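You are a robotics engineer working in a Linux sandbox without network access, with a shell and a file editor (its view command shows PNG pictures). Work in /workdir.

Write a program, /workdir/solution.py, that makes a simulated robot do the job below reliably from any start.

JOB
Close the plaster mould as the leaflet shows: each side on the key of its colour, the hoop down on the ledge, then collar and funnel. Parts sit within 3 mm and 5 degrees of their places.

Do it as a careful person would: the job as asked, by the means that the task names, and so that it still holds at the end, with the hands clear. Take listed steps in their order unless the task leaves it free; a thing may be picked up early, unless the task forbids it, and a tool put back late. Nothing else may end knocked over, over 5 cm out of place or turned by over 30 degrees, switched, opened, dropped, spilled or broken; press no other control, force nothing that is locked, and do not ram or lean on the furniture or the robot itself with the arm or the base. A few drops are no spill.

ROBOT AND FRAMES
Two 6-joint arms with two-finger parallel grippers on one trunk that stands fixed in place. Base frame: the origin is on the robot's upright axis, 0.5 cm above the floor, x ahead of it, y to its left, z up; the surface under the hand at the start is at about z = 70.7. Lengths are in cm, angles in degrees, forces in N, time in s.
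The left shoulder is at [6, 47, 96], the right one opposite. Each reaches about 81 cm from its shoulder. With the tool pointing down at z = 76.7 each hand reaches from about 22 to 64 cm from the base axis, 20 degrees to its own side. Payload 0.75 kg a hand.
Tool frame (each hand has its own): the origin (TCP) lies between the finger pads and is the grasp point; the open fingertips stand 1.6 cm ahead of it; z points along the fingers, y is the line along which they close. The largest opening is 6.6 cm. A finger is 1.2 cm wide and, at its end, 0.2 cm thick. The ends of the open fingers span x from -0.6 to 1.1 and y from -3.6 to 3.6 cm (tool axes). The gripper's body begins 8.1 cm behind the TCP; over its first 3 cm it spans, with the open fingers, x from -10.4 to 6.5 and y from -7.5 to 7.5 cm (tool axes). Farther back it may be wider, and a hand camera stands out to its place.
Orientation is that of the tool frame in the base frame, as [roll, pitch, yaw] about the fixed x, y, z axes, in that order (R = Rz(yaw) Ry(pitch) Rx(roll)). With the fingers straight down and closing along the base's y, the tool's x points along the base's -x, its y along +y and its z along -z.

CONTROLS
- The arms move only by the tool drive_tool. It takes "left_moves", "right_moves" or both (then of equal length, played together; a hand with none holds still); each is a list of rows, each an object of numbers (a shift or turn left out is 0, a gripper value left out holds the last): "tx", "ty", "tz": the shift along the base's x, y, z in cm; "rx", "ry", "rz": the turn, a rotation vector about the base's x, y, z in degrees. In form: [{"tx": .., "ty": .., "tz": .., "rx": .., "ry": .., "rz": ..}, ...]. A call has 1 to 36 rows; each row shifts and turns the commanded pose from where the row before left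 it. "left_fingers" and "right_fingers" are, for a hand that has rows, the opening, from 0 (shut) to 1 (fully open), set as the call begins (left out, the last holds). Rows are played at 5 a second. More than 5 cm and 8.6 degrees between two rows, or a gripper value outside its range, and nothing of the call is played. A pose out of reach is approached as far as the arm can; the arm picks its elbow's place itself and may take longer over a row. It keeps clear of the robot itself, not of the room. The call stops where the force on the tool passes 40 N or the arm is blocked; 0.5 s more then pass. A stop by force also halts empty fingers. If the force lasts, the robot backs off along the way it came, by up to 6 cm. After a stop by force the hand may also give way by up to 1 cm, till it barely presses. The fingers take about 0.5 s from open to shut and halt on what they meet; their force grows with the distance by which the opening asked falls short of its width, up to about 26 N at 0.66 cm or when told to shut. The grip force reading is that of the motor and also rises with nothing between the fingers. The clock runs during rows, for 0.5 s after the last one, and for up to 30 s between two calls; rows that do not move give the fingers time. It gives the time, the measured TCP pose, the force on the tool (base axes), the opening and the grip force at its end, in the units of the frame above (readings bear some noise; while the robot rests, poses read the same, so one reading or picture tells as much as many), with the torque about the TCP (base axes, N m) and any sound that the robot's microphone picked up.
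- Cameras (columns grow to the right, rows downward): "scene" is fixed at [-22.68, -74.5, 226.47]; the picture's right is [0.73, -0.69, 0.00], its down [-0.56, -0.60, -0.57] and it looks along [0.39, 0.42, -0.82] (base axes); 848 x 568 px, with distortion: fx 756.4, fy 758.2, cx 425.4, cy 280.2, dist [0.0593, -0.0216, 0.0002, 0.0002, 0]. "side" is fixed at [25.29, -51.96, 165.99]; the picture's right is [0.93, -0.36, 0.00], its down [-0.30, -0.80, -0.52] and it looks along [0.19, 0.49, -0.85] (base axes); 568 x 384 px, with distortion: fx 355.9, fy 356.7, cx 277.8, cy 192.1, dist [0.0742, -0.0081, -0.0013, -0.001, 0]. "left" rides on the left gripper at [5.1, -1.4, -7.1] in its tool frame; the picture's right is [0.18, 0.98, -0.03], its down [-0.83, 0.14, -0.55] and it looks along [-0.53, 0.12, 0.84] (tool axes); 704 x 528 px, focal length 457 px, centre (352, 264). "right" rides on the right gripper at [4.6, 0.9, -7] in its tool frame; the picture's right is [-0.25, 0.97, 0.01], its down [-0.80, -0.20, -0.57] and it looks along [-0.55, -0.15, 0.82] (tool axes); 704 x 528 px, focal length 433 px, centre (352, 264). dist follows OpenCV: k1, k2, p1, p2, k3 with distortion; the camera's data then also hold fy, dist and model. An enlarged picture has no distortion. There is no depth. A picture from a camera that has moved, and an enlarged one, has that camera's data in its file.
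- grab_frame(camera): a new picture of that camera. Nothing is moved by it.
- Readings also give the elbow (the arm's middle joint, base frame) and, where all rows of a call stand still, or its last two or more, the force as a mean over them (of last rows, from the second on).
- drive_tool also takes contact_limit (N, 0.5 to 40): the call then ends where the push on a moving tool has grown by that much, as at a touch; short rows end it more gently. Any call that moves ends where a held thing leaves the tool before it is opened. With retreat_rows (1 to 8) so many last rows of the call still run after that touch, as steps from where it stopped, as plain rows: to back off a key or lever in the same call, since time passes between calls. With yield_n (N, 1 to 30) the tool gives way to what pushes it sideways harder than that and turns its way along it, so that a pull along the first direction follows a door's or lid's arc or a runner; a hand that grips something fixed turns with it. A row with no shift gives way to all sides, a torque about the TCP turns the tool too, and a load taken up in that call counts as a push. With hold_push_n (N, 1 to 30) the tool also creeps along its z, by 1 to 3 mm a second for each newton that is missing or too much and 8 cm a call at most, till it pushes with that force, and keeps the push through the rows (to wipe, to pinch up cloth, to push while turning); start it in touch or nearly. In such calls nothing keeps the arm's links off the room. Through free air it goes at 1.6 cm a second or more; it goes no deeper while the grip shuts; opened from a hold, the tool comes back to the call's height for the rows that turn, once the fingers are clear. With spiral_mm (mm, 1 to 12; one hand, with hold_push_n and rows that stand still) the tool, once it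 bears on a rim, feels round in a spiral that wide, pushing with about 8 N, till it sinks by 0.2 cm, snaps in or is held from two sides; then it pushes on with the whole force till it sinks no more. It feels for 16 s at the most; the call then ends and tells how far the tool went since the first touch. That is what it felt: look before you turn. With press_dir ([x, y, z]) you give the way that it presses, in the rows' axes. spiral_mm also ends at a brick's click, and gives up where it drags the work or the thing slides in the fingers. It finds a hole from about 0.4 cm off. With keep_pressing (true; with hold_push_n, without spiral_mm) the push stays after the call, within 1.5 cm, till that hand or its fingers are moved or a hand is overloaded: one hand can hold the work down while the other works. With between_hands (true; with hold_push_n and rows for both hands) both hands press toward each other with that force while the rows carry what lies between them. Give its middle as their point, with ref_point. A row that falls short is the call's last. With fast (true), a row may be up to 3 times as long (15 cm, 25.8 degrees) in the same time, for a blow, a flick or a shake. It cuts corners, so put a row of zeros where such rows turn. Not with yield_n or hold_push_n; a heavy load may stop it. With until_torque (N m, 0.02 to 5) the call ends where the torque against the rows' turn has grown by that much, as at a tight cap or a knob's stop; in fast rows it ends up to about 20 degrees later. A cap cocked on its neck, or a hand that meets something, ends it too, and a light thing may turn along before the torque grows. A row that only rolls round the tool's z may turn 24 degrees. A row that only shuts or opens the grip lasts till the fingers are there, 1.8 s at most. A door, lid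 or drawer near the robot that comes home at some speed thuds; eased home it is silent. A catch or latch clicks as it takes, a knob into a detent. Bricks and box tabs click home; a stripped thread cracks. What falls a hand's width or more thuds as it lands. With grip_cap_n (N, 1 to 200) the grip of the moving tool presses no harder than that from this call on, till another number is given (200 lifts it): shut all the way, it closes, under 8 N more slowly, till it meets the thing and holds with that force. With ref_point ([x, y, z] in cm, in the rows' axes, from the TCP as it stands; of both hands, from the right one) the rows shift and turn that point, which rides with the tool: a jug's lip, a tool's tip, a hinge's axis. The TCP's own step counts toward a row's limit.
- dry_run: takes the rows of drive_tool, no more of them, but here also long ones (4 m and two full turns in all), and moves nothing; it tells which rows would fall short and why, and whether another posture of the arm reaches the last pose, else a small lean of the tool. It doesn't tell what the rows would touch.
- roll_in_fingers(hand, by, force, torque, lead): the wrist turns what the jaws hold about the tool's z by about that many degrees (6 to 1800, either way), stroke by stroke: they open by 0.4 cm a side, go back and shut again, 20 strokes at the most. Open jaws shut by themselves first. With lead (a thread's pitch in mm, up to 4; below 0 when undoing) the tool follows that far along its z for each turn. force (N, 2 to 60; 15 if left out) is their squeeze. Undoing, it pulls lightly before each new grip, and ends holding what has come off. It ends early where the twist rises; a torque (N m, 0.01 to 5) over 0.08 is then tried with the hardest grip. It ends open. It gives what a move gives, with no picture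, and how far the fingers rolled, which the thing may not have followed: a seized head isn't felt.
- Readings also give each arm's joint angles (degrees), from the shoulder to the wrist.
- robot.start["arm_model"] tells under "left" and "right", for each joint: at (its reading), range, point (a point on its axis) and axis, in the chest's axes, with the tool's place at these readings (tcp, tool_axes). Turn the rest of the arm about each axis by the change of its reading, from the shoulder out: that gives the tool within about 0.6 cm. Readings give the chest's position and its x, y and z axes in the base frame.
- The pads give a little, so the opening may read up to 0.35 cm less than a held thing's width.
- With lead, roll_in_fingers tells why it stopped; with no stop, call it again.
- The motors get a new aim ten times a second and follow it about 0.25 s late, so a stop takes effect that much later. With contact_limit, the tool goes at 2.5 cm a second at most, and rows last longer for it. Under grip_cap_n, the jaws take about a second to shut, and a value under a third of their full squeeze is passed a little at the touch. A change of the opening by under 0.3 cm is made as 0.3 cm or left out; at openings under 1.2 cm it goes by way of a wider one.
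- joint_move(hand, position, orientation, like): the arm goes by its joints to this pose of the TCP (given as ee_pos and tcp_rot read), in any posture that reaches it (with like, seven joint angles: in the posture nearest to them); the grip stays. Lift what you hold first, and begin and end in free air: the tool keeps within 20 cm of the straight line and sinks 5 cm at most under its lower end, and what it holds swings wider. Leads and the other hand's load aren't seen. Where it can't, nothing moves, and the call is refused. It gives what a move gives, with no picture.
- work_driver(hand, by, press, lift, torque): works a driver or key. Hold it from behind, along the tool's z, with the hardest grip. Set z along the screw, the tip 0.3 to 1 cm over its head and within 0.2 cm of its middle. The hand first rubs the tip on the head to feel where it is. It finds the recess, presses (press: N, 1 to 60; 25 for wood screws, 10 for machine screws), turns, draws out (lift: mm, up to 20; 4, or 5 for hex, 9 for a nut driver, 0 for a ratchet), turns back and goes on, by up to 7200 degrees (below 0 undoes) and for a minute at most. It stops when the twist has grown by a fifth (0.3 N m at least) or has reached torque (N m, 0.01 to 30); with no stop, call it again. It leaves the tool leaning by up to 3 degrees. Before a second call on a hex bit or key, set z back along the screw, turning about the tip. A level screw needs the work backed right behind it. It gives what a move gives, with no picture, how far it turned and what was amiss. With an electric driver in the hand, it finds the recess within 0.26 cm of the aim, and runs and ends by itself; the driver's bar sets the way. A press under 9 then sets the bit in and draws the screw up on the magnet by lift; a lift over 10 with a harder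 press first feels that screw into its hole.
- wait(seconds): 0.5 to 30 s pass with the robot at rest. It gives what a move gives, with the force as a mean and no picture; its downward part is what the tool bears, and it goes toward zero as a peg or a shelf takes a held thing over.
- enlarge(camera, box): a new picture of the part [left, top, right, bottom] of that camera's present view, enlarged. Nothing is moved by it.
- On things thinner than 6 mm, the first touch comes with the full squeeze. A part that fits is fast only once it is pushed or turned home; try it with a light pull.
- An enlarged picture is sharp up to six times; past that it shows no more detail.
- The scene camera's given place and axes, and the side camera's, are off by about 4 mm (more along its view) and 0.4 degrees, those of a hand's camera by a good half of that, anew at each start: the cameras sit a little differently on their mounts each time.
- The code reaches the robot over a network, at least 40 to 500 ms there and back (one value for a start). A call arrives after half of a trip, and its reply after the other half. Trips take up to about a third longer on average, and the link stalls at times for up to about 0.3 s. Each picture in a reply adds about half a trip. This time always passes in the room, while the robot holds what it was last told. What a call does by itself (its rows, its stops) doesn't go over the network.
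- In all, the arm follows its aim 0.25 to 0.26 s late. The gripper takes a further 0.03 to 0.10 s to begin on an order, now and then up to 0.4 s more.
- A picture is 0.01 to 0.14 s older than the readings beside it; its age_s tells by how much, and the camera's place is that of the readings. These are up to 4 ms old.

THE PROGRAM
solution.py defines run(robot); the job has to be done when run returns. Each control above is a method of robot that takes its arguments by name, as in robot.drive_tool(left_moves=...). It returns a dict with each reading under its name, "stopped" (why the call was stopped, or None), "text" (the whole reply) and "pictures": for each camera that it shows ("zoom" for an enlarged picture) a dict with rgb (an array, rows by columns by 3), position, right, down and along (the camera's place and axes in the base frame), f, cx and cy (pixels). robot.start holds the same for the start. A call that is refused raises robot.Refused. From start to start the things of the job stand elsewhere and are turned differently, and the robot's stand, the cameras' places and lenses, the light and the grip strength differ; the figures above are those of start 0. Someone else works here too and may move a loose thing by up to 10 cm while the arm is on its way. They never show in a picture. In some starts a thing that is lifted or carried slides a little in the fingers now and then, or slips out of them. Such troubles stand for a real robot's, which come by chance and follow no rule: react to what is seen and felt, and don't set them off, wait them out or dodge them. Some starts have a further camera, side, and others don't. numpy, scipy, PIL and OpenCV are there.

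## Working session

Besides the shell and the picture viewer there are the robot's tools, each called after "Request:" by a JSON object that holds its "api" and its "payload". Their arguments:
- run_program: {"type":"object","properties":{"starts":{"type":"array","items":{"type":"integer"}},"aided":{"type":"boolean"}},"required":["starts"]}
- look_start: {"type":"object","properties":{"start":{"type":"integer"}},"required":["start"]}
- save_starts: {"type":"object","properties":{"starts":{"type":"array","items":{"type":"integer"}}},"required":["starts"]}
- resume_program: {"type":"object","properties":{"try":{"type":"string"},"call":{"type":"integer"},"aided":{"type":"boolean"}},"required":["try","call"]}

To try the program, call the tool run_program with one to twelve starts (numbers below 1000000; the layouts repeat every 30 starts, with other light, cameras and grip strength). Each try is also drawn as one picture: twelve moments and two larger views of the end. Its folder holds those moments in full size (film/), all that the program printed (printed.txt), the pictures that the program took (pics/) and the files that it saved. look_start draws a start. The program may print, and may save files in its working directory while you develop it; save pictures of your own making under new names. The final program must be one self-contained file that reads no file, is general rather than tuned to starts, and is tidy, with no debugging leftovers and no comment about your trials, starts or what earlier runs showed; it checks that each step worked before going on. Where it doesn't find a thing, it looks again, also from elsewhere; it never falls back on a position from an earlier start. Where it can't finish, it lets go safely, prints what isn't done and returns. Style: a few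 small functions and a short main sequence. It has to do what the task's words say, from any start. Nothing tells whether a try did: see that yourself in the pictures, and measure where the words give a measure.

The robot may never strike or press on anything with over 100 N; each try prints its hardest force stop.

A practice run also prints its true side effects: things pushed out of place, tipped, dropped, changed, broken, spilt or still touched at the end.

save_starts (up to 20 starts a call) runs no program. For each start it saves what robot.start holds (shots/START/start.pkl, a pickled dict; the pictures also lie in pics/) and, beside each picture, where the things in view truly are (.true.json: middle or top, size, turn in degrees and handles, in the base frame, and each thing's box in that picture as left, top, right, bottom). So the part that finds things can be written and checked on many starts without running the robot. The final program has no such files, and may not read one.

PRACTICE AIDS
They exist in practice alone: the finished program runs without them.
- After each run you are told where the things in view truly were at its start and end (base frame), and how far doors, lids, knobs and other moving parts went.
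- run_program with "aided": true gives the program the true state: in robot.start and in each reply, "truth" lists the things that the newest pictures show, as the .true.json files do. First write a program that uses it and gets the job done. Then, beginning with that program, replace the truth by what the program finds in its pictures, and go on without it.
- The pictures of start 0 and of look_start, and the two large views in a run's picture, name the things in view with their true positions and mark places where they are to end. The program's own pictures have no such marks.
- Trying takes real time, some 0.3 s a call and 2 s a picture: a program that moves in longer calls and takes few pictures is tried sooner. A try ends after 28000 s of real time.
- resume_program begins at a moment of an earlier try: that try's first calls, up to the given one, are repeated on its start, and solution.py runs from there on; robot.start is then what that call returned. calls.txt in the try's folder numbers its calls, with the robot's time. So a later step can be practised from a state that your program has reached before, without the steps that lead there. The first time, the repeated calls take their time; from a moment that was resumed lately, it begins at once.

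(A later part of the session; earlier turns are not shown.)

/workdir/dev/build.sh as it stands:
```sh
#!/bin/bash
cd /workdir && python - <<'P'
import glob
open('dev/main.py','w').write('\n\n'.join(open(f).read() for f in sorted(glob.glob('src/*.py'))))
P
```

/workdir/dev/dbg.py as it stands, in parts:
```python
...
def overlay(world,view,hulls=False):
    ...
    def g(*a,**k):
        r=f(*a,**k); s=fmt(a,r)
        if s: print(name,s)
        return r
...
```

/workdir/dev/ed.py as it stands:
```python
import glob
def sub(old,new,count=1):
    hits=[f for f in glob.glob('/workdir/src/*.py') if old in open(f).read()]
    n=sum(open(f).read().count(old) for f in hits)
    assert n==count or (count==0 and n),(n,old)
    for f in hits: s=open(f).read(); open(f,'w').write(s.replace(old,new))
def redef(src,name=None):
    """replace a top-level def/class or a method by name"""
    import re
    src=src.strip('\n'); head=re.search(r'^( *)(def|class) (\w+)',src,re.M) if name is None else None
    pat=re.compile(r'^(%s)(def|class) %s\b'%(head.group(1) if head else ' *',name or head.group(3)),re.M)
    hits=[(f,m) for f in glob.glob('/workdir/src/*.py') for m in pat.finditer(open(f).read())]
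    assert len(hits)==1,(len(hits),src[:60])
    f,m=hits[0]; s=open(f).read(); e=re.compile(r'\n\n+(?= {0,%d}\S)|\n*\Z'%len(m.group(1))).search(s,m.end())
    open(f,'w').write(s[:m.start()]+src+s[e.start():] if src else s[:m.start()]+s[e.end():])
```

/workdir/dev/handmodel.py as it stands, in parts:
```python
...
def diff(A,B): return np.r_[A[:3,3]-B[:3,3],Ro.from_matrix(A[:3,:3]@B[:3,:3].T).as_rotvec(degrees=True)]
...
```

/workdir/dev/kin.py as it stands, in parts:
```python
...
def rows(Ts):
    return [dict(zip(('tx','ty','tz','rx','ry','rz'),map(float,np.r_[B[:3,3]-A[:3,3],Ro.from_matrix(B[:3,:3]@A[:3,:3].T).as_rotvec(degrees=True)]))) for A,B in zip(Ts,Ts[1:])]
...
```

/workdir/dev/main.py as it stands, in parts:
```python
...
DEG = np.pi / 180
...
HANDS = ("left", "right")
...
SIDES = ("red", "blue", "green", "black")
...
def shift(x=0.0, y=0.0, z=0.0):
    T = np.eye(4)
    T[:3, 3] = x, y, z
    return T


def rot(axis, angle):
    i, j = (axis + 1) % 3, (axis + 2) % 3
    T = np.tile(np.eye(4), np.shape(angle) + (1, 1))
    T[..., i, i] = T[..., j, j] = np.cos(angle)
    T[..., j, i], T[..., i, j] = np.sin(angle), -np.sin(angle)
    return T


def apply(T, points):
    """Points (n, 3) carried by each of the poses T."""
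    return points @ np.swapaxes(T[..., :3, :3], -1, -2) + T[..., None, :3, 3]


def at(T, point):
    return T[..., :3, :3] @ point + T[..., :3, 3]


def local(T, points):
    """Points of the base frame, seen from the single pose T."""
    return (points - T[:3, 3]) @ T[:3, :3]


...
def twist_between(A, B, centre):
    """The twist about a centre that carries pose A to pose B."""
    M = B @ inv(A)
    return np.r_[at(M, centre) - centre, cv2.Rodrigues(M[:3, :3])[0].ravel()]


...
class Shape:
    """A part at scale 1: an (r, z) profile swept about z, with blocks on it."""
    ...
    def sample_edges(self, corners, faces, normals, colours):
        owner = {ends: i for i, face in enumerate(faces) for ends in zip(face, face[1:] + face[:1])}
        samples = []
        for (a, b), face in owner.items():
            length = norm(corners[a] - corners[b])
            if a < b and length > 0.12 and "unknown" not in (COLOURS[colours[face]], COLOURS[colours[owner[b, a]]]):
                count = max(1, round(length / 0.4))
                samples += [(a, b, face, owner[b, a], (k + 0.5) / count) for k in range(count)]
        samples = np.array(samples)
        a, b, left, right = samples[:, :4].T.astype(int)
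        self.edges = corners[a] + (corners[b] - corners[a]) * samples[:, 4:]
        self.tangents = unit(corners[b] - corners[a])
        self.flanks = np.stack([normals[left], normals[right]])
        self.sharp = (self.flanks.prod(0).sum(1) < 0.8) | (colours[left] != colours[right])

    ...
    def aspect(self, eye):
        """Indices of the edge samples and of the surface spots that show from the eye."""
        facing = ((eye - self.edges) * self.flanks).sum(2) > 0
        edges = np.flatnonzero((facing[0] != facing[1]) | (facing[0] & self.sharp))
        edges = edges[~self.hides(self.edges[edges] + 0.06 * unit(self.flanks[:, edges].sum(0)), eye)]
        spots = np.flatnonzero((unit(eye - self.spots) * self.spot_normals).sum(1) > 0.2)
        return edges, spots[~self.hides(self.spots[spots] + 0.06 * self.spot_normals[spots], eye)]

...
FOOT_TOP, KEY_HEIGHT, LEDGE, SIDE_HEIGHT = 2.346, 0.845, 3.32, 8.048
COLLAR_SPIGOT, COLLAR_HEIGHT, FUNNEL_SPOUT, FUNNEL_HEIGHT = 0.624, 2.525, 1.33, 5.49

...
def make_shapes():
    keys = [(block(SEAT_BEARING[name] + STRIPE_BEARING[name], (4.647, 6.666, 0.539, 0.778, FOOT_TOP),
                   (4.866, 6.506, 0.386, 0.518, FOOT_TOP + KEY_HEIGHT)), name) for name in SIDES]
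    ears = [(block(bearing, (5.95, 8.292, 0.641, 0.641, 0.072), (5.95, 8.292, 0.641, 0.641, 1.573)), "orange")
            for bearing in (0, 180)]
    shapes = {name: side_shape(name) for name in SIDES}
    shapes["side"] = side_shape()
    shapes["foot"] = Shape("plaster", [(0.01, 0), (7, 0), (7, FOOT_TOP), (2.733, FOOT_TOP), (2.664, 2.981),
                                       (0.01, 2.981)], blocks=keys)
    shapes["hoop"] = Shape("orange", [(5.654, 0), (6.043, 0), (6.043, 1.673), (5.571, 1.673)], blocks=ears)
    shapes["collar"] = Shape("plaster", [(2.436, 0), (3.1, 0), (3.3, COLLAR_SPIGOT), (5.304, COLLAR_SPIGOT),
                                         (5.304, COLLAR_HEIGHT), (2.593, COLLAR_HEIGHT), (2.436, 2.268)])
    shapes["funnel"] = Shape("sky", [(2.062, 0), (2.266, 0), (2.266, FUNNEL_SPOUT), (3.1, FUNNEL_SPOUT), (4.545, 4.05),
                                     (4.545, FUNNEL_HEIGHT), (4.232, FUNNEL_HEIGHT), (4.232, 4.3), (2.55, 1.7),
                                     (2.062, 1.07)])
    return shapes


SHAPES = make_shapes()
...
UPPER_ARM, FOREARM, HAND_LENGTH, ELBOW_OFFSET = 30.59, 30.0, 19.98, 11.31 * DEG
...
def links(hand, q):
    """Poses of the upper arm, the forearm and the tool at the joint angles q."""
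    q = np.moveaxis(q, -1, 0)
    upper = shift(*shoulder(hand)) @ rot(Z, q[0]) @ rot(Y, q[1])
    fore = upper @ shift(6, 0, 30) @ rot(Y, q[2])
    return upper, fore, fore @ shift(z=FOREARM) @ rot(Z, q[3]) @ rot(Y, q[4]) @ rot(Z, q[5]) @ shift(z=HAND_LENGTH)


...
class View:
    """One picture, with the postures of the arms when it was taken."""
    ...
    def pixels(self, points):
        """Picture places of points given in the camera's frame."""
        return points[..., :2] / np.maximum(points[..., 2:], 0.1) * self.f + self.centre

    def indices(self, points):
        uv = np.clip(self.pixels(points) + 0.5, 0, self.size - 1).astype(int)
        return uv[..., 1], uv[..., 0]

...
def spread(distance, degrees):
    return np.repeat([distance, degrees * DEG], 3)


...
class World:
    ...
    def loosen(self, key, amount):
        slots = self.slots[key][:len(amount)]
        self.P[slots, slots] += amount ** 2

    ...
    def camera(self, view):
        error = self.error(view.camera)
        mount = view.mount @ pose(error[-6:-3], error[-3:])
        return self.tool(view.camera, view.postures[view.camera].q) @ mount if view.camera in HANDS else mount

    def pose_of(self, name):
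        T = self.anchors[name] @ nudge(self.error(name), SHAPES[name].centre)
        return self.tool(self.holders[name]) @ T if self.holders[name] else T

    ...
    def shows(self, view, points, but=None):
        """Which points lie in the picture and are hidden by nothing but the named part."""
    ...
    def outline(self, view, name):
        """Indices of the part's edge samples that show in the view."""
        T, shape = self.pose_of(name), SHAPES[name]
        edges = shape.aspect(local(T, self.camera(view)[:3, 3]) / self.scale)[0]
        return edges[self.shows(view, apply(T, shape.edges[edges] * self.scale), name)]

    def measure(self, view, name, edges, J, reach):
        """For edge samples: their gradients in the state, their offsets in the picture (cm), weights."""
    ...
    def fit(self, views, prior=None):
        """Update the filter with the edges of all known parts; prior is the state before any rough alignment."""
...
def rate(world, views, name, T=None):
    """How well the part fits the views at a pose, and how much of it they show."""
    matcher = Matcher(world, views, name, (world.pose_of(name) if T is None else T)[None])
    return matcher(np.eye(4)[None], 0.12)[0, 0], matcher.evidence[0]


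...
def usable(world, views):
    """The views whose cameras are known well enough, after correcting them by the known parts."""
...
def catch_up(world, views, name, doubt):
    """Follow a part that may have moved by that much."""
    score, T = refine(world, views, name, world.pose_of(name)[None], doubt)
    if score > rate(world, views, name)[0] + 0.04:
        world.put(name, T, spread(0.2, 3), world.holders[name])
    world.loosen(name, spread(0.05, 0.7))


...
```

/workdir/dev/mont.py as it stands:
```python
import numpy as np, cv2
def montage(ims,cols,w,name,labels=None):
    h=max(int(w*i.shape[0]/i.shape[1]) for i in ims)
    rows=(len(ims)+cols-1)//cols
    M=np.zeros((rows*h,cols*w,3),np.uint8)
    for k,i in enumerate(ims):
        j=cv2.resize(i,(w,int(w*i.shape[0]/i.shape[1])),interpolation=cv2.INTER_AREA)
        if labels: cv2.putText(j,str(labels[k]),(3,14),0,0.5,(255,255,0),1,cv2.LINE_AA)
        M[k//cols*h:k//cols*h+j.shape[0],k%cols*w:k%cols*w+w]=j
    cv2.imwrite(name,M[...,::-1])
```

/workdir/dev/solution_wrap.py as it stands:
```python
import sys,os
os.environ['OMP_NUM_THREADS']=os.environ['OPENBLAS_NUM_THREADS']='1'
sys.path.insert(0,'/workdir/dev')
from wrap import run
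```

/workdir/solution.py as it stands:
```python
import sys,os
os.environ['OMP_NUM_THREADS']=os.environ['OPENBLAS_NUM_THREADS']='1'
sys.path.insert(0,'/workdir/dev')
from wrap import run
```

```bash
cd /workdir && cp dev/solution_wrap.py solution.py; python - <<'E'
import pickle,glob,numpy as np
np.set_printoptions(suppress=True,precision=2,linewidth=200)
o=pickle.load(open(sorted(glob.glob('runs/*/lag2.pkl'))[-1],'rb'))
for k,L in o.items(): print(k,'mean',L.mean(0),'std',L.std(0),'dstd',np.diff(L,axis=0).std(0))
for k,L in o.items(): print(k,L[:,3].round(1)); print(k,L[:,4].round(1))
E
```

```text
(0.15, 'jm') mean [ 0.28 -1.89 -0.64 -0.05 -0.17  0.39] std [0.07 0.12 0.11 0.09 0.17 0.16] dstd [0.11 0.15 0.15 0.14 0.25 0.13]
(0.15, 'd1') mean [ 0.2  -1.92 -0.63 -0.03 -0.22  0.34] std [0.08 0.12 0.12 0.12 0.11 0.14] dstd [0.13 0.14 0.15 0.17 0.15 0.18]
(0.15, 'd6') mean [ 0.02 -2.27 -0.22 -0.14 -0.09  0.  ] std [0.15 0.27 0.42 0.13 0.26 0.27] dstd [0.11 0.09 0.18 0.14 0.21 0.21]
(0.8, 'jm') mean [ 0.27 -1.92 -0.93  0.01 -0.25  0.46] std [0.06 0.1  0.15 0.15 0.17 0.21] dstd [0.09 0.14 0.21 0.21 0.25 0.34]
(0.8, 'd1') mean [ 0.29 -1.91 -0.97 -0.04 -0.23  0.55] std [0.13 0.21 0.37 0.16 0.19 0.21] dstd [0.09 0.18 0.26 0.17 0.27 0.3 ]
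(0.8, 'd6') mean [ 0.2  -2.04 -0.68  0.07 -0.28  0.22] std [0.08 0.15 0.2  0.16 0.22 0.17] dstd [0.13 0.13 0.23 0.27 0.28 0.26]
(0.15, 'jm') [ 0.1  0.1 -0.  -0.1 -0.1 -0.1 -0.1  0.   0.1 -0.1 -0.   0.  -0.  -0.1  0.1 -0.3 -0.   0.   0.2 -0.1 -0.  -0.1]
(0.15, 'jm') [-0.2 -0.2 -0.3 -0.3 -0.1 -0.  -0.3 -0.1 -0.2 -0.3  0.2 -0.2 -0.5 -0.3 -0.4 -0.3 -0.3  0.2 -0.2  0.1 -0.3 -0.1]
(0.15, 'd1') [-0.2  0.  -0.1  0.  -0.  -0.1 -0.  -0.1 -0.   0.1 -0.2 -0.1  0.1 -0.3 -0.   0.   0.1  0.1  0.3  0.   0.2 -0.1]
(0.15, 'd1') [-0.2 -0.2 -0.3 -0.  -0.3 -0.2 -0.2 -0.3 -0.3 -0.3 -0.3 -0.2 -0.3 -0.2 -0.3 -0.4 -0.5 -0.  -0.2 -0.  -0.2 -0.3]
(0.15, 'd6') [-0.   0.1 -0.2 -0.1 -0.1 -0.2 -0.1 -0.1 -0.1 -0.1 -0.1 -0.4 -0.3 -0.2 -0.2 -0.2 -0.2 -0.1  0.1  0.1 -0.1  0. ]
(0.15, 'd6') [-0.1 -0.  -0.2  0.2 -0.1 -0.   0.   0.2  0.2 -0.   0.   0.1 -0.1  0.2 -0.1 -0.  -0.5 -0.4 -0.3 -0.5 -0.4 -0.8]
(0.8, 'jm') [-0.1  0.1  0.2 -0.1 -0.1 -0.   0.3 -0.2  0.1 -0.1 -0.2 -0.1 -0.3  0.2  0.1  0.1  0.1  0.1  0.1  0.1 -0.  -0. ]
(0.8, 'jm') [-0.1 -0.3 -0.1 -0.1 -0.  -0.2 -0.  -0.2 -0.1 -0.6 -0.2 -0.6 -0.2 -0.4 -0.2 -0.3 -0.5 -0.4 -0.1 -0.4 -0.4 -0.2]
(0.8, 'd1') [ 0.   0.  -0.1  0.2  0.1 -0.  -0.  -0.  -0.  -0.1 -0.2 -0.1 -0.2  0.3  0.2 -0.1 -0.  -0.  -0.1 -0.1 -0.3 -0.4]
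(0.8, 'd1') [-0.1 -0.  -0.3 -0.3 -0.4 -0.3 -0.1 -0.  -0.4 -0.4 -0.4 -0.4 -0.1 -0.3 -0.2 -0.3 -0.5 -0.3  0.3 -0.4 -0.2 -0. ]
(0.8, 'd6') [-0.1  0.   0.   0.1  0.1  0.2 -0.2  0.2  0.2 -0.   0.2 -0.   0.3  0.1 -0.1  0.2  0.1  0.2 -0.1  0.2 -0.3  0.3]
(0.8, 'd6') [-0.  -0.1 -0.3 -0.3  0.1  0.1 -0.3 -0.3 -0.4 -0.4 -0.1 -0.5 -0.4 -0.1 -0.7 -0.5 -0.4 -0.1 -0.6 -0.4 -0.4 -0. ]
```

```bash
cd /workdir && python - <<'E'
import sys,pickle,glob; sys.path.insert(0,'dev')
from dbg import *
o=pickle.load(open(sorted(glob.glob('runs/*/lag2.pkl'))[-1],'rb'))
for k in ((0.15,'d6'),(0.8,'d1'),(0.8,'jm')):
    q=np.array([20,30,95,-15,70,10.])*DEG+np.arange(1,23)[:,None]*np.array([1,-1,-1,1,-1,1])*DEG*k[0]
    e=o[k]-o[k[0],'jm'].mean(0)
    A=links('right',q)[2]; B=links('right',q-e*DEG)[2]
    print(k,'step',twist_between(A[0],A[1],A[0,:3,3])/spread(1,1))
    print(np.array([twist_between(a,b,a[:3,3])/spread(.1,.1) for a,b in zip(A,B)]).T.round(0).astype(int))
E
```

```text
(0.15, 'd6') step [ 0.12  0.21  0.13  0.27 -0.41 -0.05]
[[ 0  0  0  1  1  1  2  1  0  0  1  0  1  1  0  2  2  2  3  2  3  3]
 [ 0  1  1  1  2  2  2  3  3  2  3  4  2  4  2  3  4  5  4  4  5  6]
 [-1  0  0  0  0  0  0 -2 -2 -3 -2 -3 -3 -2 -3 -3 -1 -1 -1 -1  0  0]
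 [ 0 -1  2  2  2  2  3  1  2  0  1  3  2  2  1  2  1  0  0 -2  2 -1]
 [ 0 -2  0 -4 -2 -2 -4 -4 -3  1 -1  0  1 -3  1 -1 -1 -1 -3 -1 -4 -3]
 [ 0  1 -1 -1  0  0  2 -1  0  0  1 -3 -3 -3 -4 -2 -2 -2 -2 -2 -5 -5]]
(0.8, 'd1') step [ 0.59  1.14  0.77  1.51 -2.15 -0.24]
[[ 2  2  0  1  1  1  1  1  2  1  0  0 -1 -2 -1 -1 -1 -1 -1  0  0 -1]
 [ 1  1  1  1  2  1  0  0  0  0  1  0  1 -1  0 -1 -1 -1 -1 -1 -2 -3]
 [ 2  0  2  1  0  0 -1 -1  0 -2  0 -1 -1 -1  0  0  1 -1 -2 -1 -3 -3]
 [ 2  2  2 -1 -1  1  0  1  0  0  1 -1  2 -3 -1 -1 -1 -2  1 -2 -1 -1]
 [-4 -4 -1 -3 -1 -1  0 -2  0  2  1  2  1  1 -1  1  1  1 -1  2  4  3]
 [ 1 -1  3 -1  0  0  2 -1  1 -2  0  2  0  1  1  3  1  2  1  1  0  0]]
(0.8, 'jm') step [ 0.59  1.14  0.77  1.51 -2.15 -0.24]
[[ 1  1  1  1  1  0  0  0  0  0 -1  0  0 -1  0  0  0  0 -1  0  0 -1]
 [ 0  0  0  0  1  0  0  0  0  0  1  0  0  0  0  0  0 -1  0 -1  0 -1]
 [ 1  1  0  0  1  0  0  1  0  0  0 -1  0 -1  0 -1  0 -1 -1  0 -2 -1]
 [ 2  0 -1  2  3  0 -1  2  0 -1  2 -1  2 -3 -1 -2 -2 -3 -1 -1 -1  1]
 [-3 -1 -3 -1 -3 -1 -3  0 -1  2  1  3  0  2 -1  0  1  1  0  0  3  2]
 [-2  0 -2  2 -1  1 -1  1 -1  1 -1  0  2 -1  1  2  1  2  1 -1 -2 -2]]
```

```bash
cd /workdir && export OMP_NUM_THREADS=1 OPENBLAS_NUM_THREADS=1 && cat > dev/t_lag.py <<'E'
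import sys,pickle,glob; sys.path.insert(0,'dev')
from dbg import *
def loads(h,q):
    upper,fore,tool=links(h,q); c=at(tool,np.array([-1.5,0,-12.])); w=tool[:3,3]-HAND_LENGTH*tool[:3,2]
    ax=[np.array([0,0,1.]),upper[:3,1],fore[:3,1],fore[:3,2],(fore@rot(Z,q[3]))[:3,1],tool[:3,2]]
    pt=[upper[:3,3],upper[:3,3],fore[:3,3],w,w,w]
    return np.array([np.cross(c-p,(0,0,-1))@a for a,p in zip(ax,pt)])/(1,55,30,8,8,1.5)
D=[]
for f in sorted(glob.glob('runs/*/moves.pkl')):
    if int(f[5:8])<int(sys.argv[1]): continue
    for h in HANDS:
        S=[]
        for hh,a0,r0,a1,r1,path,held,a,k in pickle.load(open(f,'rb')):
            if hh!=h or (len(a)>1 and a[1]): continue
            P=np.vstack([r0,path]); P[-1]=r1 if len(P)<4 else P[-1]; drag=np.zeros(6)
            for d in np.diff(P,axis=0): drag=np.clip(drag+d/(0.25*DEG),-1,1)
            S.append(((a1-r1)/DEG,drag,loads(h,r1),np.full(6,norm(r1-r0)),np.full(6,held in SIDES+('collar',))))
        if S: D.append(np.array(S))
A=np.vstack(D)
for j in range(6):
    m=np.abs(A[:,1,j])>.9; y,d,l,t,hd=A[m,:,j].T; out=f'{j} n={m.sum()}'
    for H in (np.c_[d*0+1,d],np.c_[d*0+1,d,l,abs(l)*d],np.c_[d*0+1,d,l,abs(l)*d,hd*l]):
        x=np.linalg.lstsq(H,y,rcond=None)[0]; out+=f' | {x} {(y-H@x).std():.2f}'
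    print(out)
    for S in D[:6]:
        m=np.abs(S[:,1,j])>.9; y,d,l,t,hd=S[m,:,j].T; H=np.c_[d*0+1,d,l,abs(l)*d]; x=np.linalg.lstsq(H,y,rcond=None)[0]; r=y-H@x
        print('     ',x,'%.2f'%r.std(),'ac %.2f'%np.corrcoef(r[1:],r[:-1])[0,1])
E
python dev/t_lag.py 12
```

```text
0 n=107 | [0.02 0.24] 0.18 | [0.02 0.24 0.   0.  ] 0.18 | [0.02 0.24 0.   0.   0.  ] 0.18
      [0.07 0.31 0.   0.  ] 0.12 ac -0.11
      [-0.06  0.25  0.    0.  ] 0.10 ac -0.06
      [0.14 0.16 0.   0.  ] 0.27 ac 0.27
      [0.03 0.24 0.   0.  ] 0.13 ac 0.10
1 n=152 | [-1.2   0.64] 0.53 | [ 0.72  0.24 -2.21  0.6 ] 0.23 | [ 0.54  0.12 -1.96  0.73 -0.16] 0.22
      [ 0.92  0.1  -2.4   0.78] 0.13 ac -0.11
      [ 0.67  0.17 -2.06  0.71] 0.22 ac 0.46
      [ 0.74  0.37 -2.24  0.44] 0.24 ac -0.07
      [ 0.27  0.4  -1.82  0.43] 0.20 ac 0.08
2 n=155 | [-0.63  0.38] 0.41 | [-0.28  0.1  -0.37  0.3 ] 0.41 | [-0.45  0.14 -0.13  0.25 -0.16] 0.40
      [-0.08  0.77 -0.53 -0.31] 0.35 ac -0.17
      [-0.73  0.35 -0.08  0.06] 0.43 ac 0.27
      [-0.03  0.32 -0.53 -0.03] 0.35 ac 0.09
      [ 0.38  0.23 -0.91  0.22] 0.38 ac 0.06
3 n=135 | [-0.04  0.11] 0.26 | [-0.03  0.07 -0.5   0.03] 0.21 | [-0.03  0.07 -0.5   0.03  0.01] 0.21
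      [-0.04  0.19 -0.32 -0.11] 0.20 ac 0.40
      [-0.02  0.1  -0.3  -0.08] 0.13 ac 0.05
      [-0.06 -0.13 -0.51  0.46] 0.18 ac -0.00
      [ 0.    0.13 -0.6  -0.15] 0.25 ac 0.26
4 n=175 | [-0.03  0.05] 0.28 | [ 0.03  0.04 -0.28  0.06] 0.27 | [ 0.03  0.04 -0.25  0.05 -0.09] 0.27
      [ 0.05  0.11 -0.6  -0.01] 0.22 ac -0.08
      [ 0.13 -0.04 -0.51  0.39] 0.28 ac 0.18
      [-0.03  0.01 -0.15  0.01] 0.23 ac 0.33
      [-0.07  0.06 -0.07  0.01] 0.27 ac 0.07
5 n=130 | [0.01 0.3 ] 0.27 | [0.01 0.29 0.29 0.19] 0.27 | [ 0.01  0.29  0.38  0.12 -0.62] 0.27
      [-0.01  0.45  0.6  -0.87] 0.20 ac 0.24
      [-0.04  0.27 -0.2   0.31] 0.16 ac -0.12
      [ 0.05  0.3   3.08 -5.47] 0.36 ac 0.27
      [-0.04  0.35  3.56 -2.42] 0.25 ac 0.02
```

```bash
cd /workdir && export OMP_NUM_THREADS=1 OPENBLAS_NUM_THREADS=1 && cat >> dev/dbg.py <<'E'
def unpack(p): return [View(c,{**m,'rgb':cv2.imdecode(j,1)},po,wh) for c,j,m,po,wh in p]
def rundir(s):
    import glob
    return sorted(glob.glob(f'/workdir/runs/*{s}'))[-1]
def load_look(run,n):
    import pickle
    w,name,a,k,p,truth=pickle.load(open(f'{rundir(run)}/dbg/{int(n):03d}.pkl','rb'))
    return pickle.loads(w),name,a,unpack(p),truth
E
python - <<'E'
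import sys; sys.path.insert(0,'dev')
from dbg import *
from mont import montage
ims=[]
for n in (307,317,323,332):
    w,name,a,views,tr=load_look('012_start24',n); views=usable(w,views); catch_up(w,views,name,a[1]); w.fit(views)
    for v in views:
        if v.camera in HANDS:
            uv=v.pixels(local(w.camera(v),apply(w.pose_of(name),SHAPES[name].skin*w.scale))); lo=(uv.min(0)-15).clip(0).astype(int); hi=(uv.max(0)+15).astype(int)
            ims.append(overlay(w,v)[lo[1]:hi[1],lo[0]:hi[0]])
montage(ims[:6],3,500,'v/a.jpg',['']*6)
E
```

```text
(no output)
```

View /workdir/v/a.jpg

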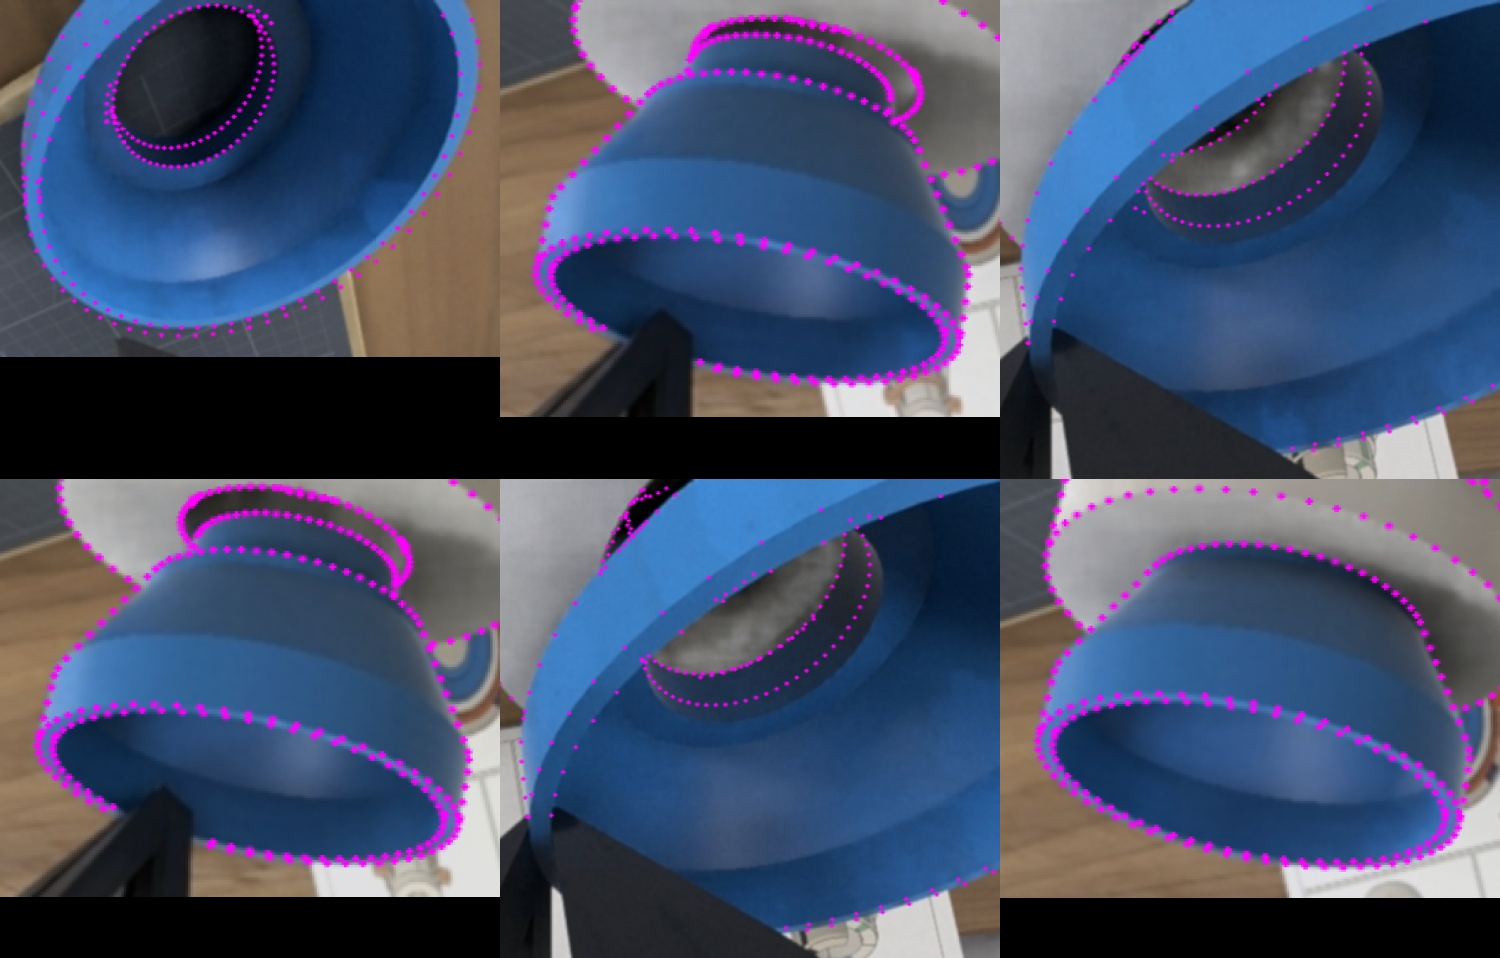

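```bash
cd /workdir && export OMP_NUM_THREADS=1 OPENBLAS_NUM_THREADS=1 && python - <<'E'
import sys; sys.path.insert(0,'dev')
from ed import *
sub("(self.flanks.prod(0).sum(1) < 0.8)","(self.flanks.prod(0).sum(1) < 0.91)")
E
dev/build.sh; cat > dev/t_profile.py <<'E'
import sys,glob,pickle; sys.path.insert(0,'dev')
from dbg import *
prof=np.array([(2.062,0),(2.266,0),(2.266,1.33),(3.1,1.33),(4.545,4.05),(4.545,5.49),(4.232,5.49),(4.232,4.15),(2.85,1.55),(2.062,1.55)])
L=[]
for run in ('012_start24','012_start13'):
    for f in sorted(glob.glob(rundir(run)+'/dbg/???.pkl')):
        if pickle.load(open(f,'rb'))[1]=='funnel':
            w,name,a,views,tr=load_look(run,f[-7:-4]); views=usable(w,views); catch_up(w,views,name,a[1]); L.append((pickle.dumps(w),views))
print(len(L))
for it in range(4):
    SHAPES['funnel']=sh=Shape('sky',[tuple(p) for p in prof]); rows=[[] for p in prof]; sc=[]
    for pw,views in L:
        w=pickle.loads(pw); w.loosen('funnel',spread(.2,3)); w.fit(views); T=w.pose_of('funnel'); sc.append(rate(w,views,'funnel')[0])
        for v in views:
            e=w.outline(v,'funnel')
            if len(e)<12: continue
            J=np.zeros((6,len(w.x))); J[:3,:3]=np.eye(3)
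            H,o,c,nz=w.measure(v,'funnel',e,J,0.08); g=H[:,:3]@T[:3,:3]; p=sh.edges[e]; r=norm(p[:,:2],axis=1)
            for k,(R,Zz) in enumerate(prof):
                m=(abs(r-R)<.02)&(abs(p[:,2]-Zz)<.002)
                rows[k].append(np.c_[(g[m,:2]*p[m,:2]).sum(1)/R,g[m,2],o[m]/w.scale,c[m]/nz[m]**2])
    for k,R in enumerate(rows):
        R=np.vstack(R); x=np.zeros(2)
        for _ in range(8):
            wt=R[:,3]/(1+((R[:,2]-R[:,:2]@x)/.06)**2); x=np.linalg.solve((R[:,:2].T*wt)@R[:,:2]+np.eye(2)*300,(R[:,:2].T*wt)@R[:,2])
        prof[k]+=x
    print(np.round(sc,2)); print(prof.round(3).tolist())
E
python dev/t_profile.py
```

```text
14
[0.75 0.71 0.65 0.69 0.73 0.69 0.72 0.82 0.77 0.65 0.68 0.67 0.61 0.73]
[[2.061, -0.002], [2.275, 0.012], [2.266, 1.33], [3.12, 1.332], [4.544, 3.975], [4.542, 5.489], [4.231, 5.501], [4.231, 3.988], [2.831, 1.582], [2.061, 1.591]]
[0.77 0.73 0.64 0.71 0.75 0.7  0.74 0.82 0.8  0.71 0.72 0.69 0.67 0.77]
[[2.061, 0.003], [2.276, 0.012], [2.266, 1.33], [3.129, 1.335], [4.543, 3.971], [4.543, 5.489], [4.232, 5.501], [4.234, 3.979], [2.824, 1.599], [2.058, 1.605]]
[0.76 0.74 0.67 0.74 0.75 0.73 0.77 0.82 0.81 0.68 0.71 0.67 0.61 0.75]
[[2.06, 0.008], [2.272, 0.007], [2.266, 1.33], [3.131, 1.335], [4.542, 3.968], [4.543, 5.488], [4.232, 5.501], [4.236, 3.977], [2.822, 1.605], [2.057, 1.611]]
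[0.76 0.74 0.67 0.74 0.73 0.72 0.75 0.82 0.83 0.68 0.69 0.67 0.61 0.75]
[[2.061, 0.01], [2.27, 0.004], [2.266, 1.33], [3.13, 1.333], [4.541, 3.967], [4.544, 5.488], [4.232, 5.5], [4.237, 3.975], [2.82, 1.608], [2.056, 1.614]]
```

```bash
cd /workdir && export OMP_NUM_THREADS=1 OPENBLAS_NUM_THREADS=1 && python - <<'E'
import sys; sys.path.insert(0,'dev')
from ed import *
sub("""[(2.062, 0), (2.266, 0), (2.266, FUNNEL_SPOUT), (3.1, FUNNEL_SPOUT), (4.545, 4.05),
                                     (4.545, FUNNEL_HEIGHT), (4.232, FUNNEL_HEIGHT), (4.232, 4.3), (2.55, 1.7),
                                     (2.062, 1.07)])""","""[(2.06, 0), (2.268, 0), (2.268, FUNNEL_SPOUT), (3.13, FUNNEL_SPOUT), (4.543, 3.97),
                                     (4.543, FUNNEL_HEIGHT), (4.234, FUNNEL_HEIGHT), (4.234, 3.97), (2.82, 1.61),
                                     (2.06, 1.61)])""")
sub("1.33, 5.49","1.33, 5.495")
E
dev/build.sh; cat > dev/t_scores.py <<'E'
import sys,glob,pickle; sys.path.insert(0,'dev')
from dbg import *
R=[]; rng=np.random.default_rng(0)
for run in sys.argv[1:]:
    for f in sorted(glob.glob(rundir(run)+'/dbg/???.pkl'))[::2]:
        w,name,a,views,tr=load_look(run,f[-7:-4]); views=usable(w,views); catch_up(w,views,name,a[1]); w.fit(views)
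        for n in [name,*(a[2] if len(a)>2 else ())]:
            for v in views:
                s,e=rate(w,[v],n); an=rng.uniform(0,7); s2,e2=rate(w,[v],n,shift(1.5*np.cos(an),1.5*np.sin(an))@w.pose_of(n))
                if e>.15:
                    R.append((n if n not in SIDES else 'side',v.camera if v.camera not in HANDS else 'hand',s*(1+.06/e),e,s2*(1+.06/max(e2,.01)),run+':'+f[-7:-4]))
for k in sorted({r[:2] for r in R}):
    A=np.array([r[2:5] for r in R if r[:2]==k]); print(k,len(A),np.percentile(A[:,0],[0,10,50]),'wrong',np.percentile(A[:,2],[50,90,100]),min((r for r in R if r[:2]==k),key=lambda r:r[2])[5])
E
python dev/t_scores.py 012_start24 012_start13
```

```text
('collar', 'hand') 30 [0.31 0.52 0.76] wrong [0.16 0.22 0.33] 012_start13:233
('collar', 'scene') 7 [0.48 0.54 0.68] wrong [0.21 0.27 0.28] 012_start24:323
('collar', 'side') 8 [0.63 0.72 0.84] wrong [0.15 0.23 0.24] 012_start13:245
('foot', 'hand') 51 [0.66 0.7  0.79] wrong [0.11 0.18 0.36] 012_start24:114
('foot', 'scene') 23 [0.52 0.56 0.65] wrong [0.15 0.28 0.31] 012_start24:185
('foot', 'side') 12 [0.71 0.72 0.74] wrong [0.15 0.21 0.26] 012_start24:332
('funnel', 'hand') 12 [0.52 0.55 0.76] wrong [0.16 0.23 0.25] 012_start13:245
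('funnel', 'scene') 2 [0.9  0.91 0.92] wrong [0.18 0.22 0.23] 012_start13:222
('funnel', 'side') 5 [0.8  0.81 0.82] wrong [0.2  0.36 0.42] 012_start13:233
('hoop', 'hand') 34 [0.69 0.75 0.88] wrong [0.1  0.17 0.27] 012_start24:332
('hoop', 'scene') 15 [0.   0.   0.16] wrong [0.03 0.16 0.21] 012_start24:262
('hoop', 'side') 6 [0.77 0.77 0.8 ] wrong [0.08 0.12 0.14] 012_start13:212
('side', 'hand') 187 [0.   0.5  0.84] wrong [0.12 0.24 0.5 ] 012_start13:254
('side', 'scene') 66 [0.09 0.33 0.77] wrong [0.15 0.25 0.45] 012_start24:303
('side', 'side') 36 [0.18 0.44 0.8 ] wrong [0.11 0.24 0.38] 012_start13:233
```

```bash
cd /workdir && export OMP_NUM_THREADS=1 OPENBLAS_NUM_THREADS=1 && python - <<'E'
import sys; sys.path.insert(0,'dev')
from dbg import *
from mont import montage
ims=[];tags=[]
for run,n in (('012_start24',262),('012_start13',254),('012_start13',233)):
    w,name,a,views,tr=load_look(run,n); views=usable(w,views); catch_up(w,views,name,a[1]); w.fit(views)
    for v in views:
        ims.append(overlay(w,v)); tags.append(v.camera); print(n,v.camera,{k:tuple(np.round(rate(w,[v],k),2)) for k in w.anchors}.__repr__().replace('np.float64',''))
        if v.camera=='scene':
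            sh=SHAPES['hoop']; T=w.pose_of('hoop'); sp=sh.aspect(local(T,w.camera(v)[:3,3]))[1]; p=apply(T,sh.spots[sp]*w.scale); p=p[w.shows(v,p,'hoop')]
            c=v.image[v.indices(local(w.camera(v),p))]; print(np.percentile(c,[20,50,80],axis=0))
montage(ims,3,420,'v/a.jpg',tags)
E
```

```text
262 left {'foot': ((0.66), (0.37)), 'hoop': ((0.83), (0.84)), 'funnel': ((0.0), (0.0)), 'collar': ((0.76), (0.8)), 'black': ((0.78), (0.39)), 'blue': ((0.61), (0.34)), 'green': ((0.68), (0.73)), 'red': ((0.0), (0.0))}
262 right {'foot': ((0.56), (0.24)), 'hoop': ((0.75), (0.39)), 'funnel': ((0.0), (0.0)), 'collar': ((0.52), (0.29)), 'black': ((0.4), (0.16)), 'blue': ((0.0), (0.0)), 'green': ((0.0), (0.0)), 'red': ((0.64), (0.36))}
262 scene {'foot': ((0.0), (0.0)), 'hoop': ((0.0), (0.29)), 'funnel': ((0.0), (0.0)), 'collar': ((0.57), (0.34)), 'black': ((0.0), (0.0)), 'blue': ((0.0), (0.0)), 'green': ((0.0), (0.0)), 'red': ((0.0), (0.0))}
[[0.99 0.78 0.32]
 [0.99 0.85 0.33]
 [1.   0.88 0.36]]
254 scene {'foot': ((0.62), (0.44)), 'hoop': ((0.8), (0.67)), 'funnel': ((0.86), (0.76)), 'collar': ((0.57), (0.33)), 'blue': ((0.0), (0.0)), 'green': ((0.39), (0.4)), 'black': ((0.78), (0.61)), 'red': ((0.0), (0.0))}
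[[0.64 0.3  0.1 ]
 [0.71 0.34 0.13]
 [0.83 0.39 0.14]]
254 left {'foot': ((0.68), (0.36)), 'hoop': ((0.81), (0.6)), 'funnel': ((0.63), (0.91)), 'collar': ((0.71), (0.44)), 'blue': ((0.67), (0.29)), 'green': ((0.83), (0.61)), 'black': ((0.75), (0.3)), 'red': ((0.0), (0.0))}
254 right {'foot': ((0.0), (0.0)), 'hoop': ((0.55), (0.21)), 'funnel': ((0.7), (0.83)), 'collar': ((0.4), (0.19)), 'blue': ((0.0), (0.0)), 'green': ((0.0), (0.21)), 'black': ((0.04), (0.14)), 'red': ((0.0), (0.0))}
233 side {'foot': ((0.66), (0.44)), 'hoop': ((0.74), (0.6)), 'funnel': ((0.75), (0.96)), 'collar': ((0.77), (0.69)), 'blue': ((0.77), (0.6)), 'green': ((0.7), (0.47)), 'black': ((0.0), (0.0)), 'red': ((0.15), (0.27))}
233 left {'foot': ((0.68), (0.36)), 'hoop': ((0.79), (0.6)), 'funnel': ((0.62), (0.94)), 'collar': ((0.57), (0.73)), 'blue': ((0.61), (0.26)), 'green': ((0.8), (0.61)), 'black': ((0.76), (0.29)), 'red': ((0.0), (0.0))}
233 right {'foot': ((0.0), (0.0)), 'hoop': ((0.64), (0.19)), 'funnel': ((0.49), (0.56)), 'collar': ((0.25), (0.24)), 'blue': ((0.0), (0.0)), 'green': ((0.0), (0.06)), 'black': ((0.0), (0.0)), 'red': ((0.6), (0.26))}
```

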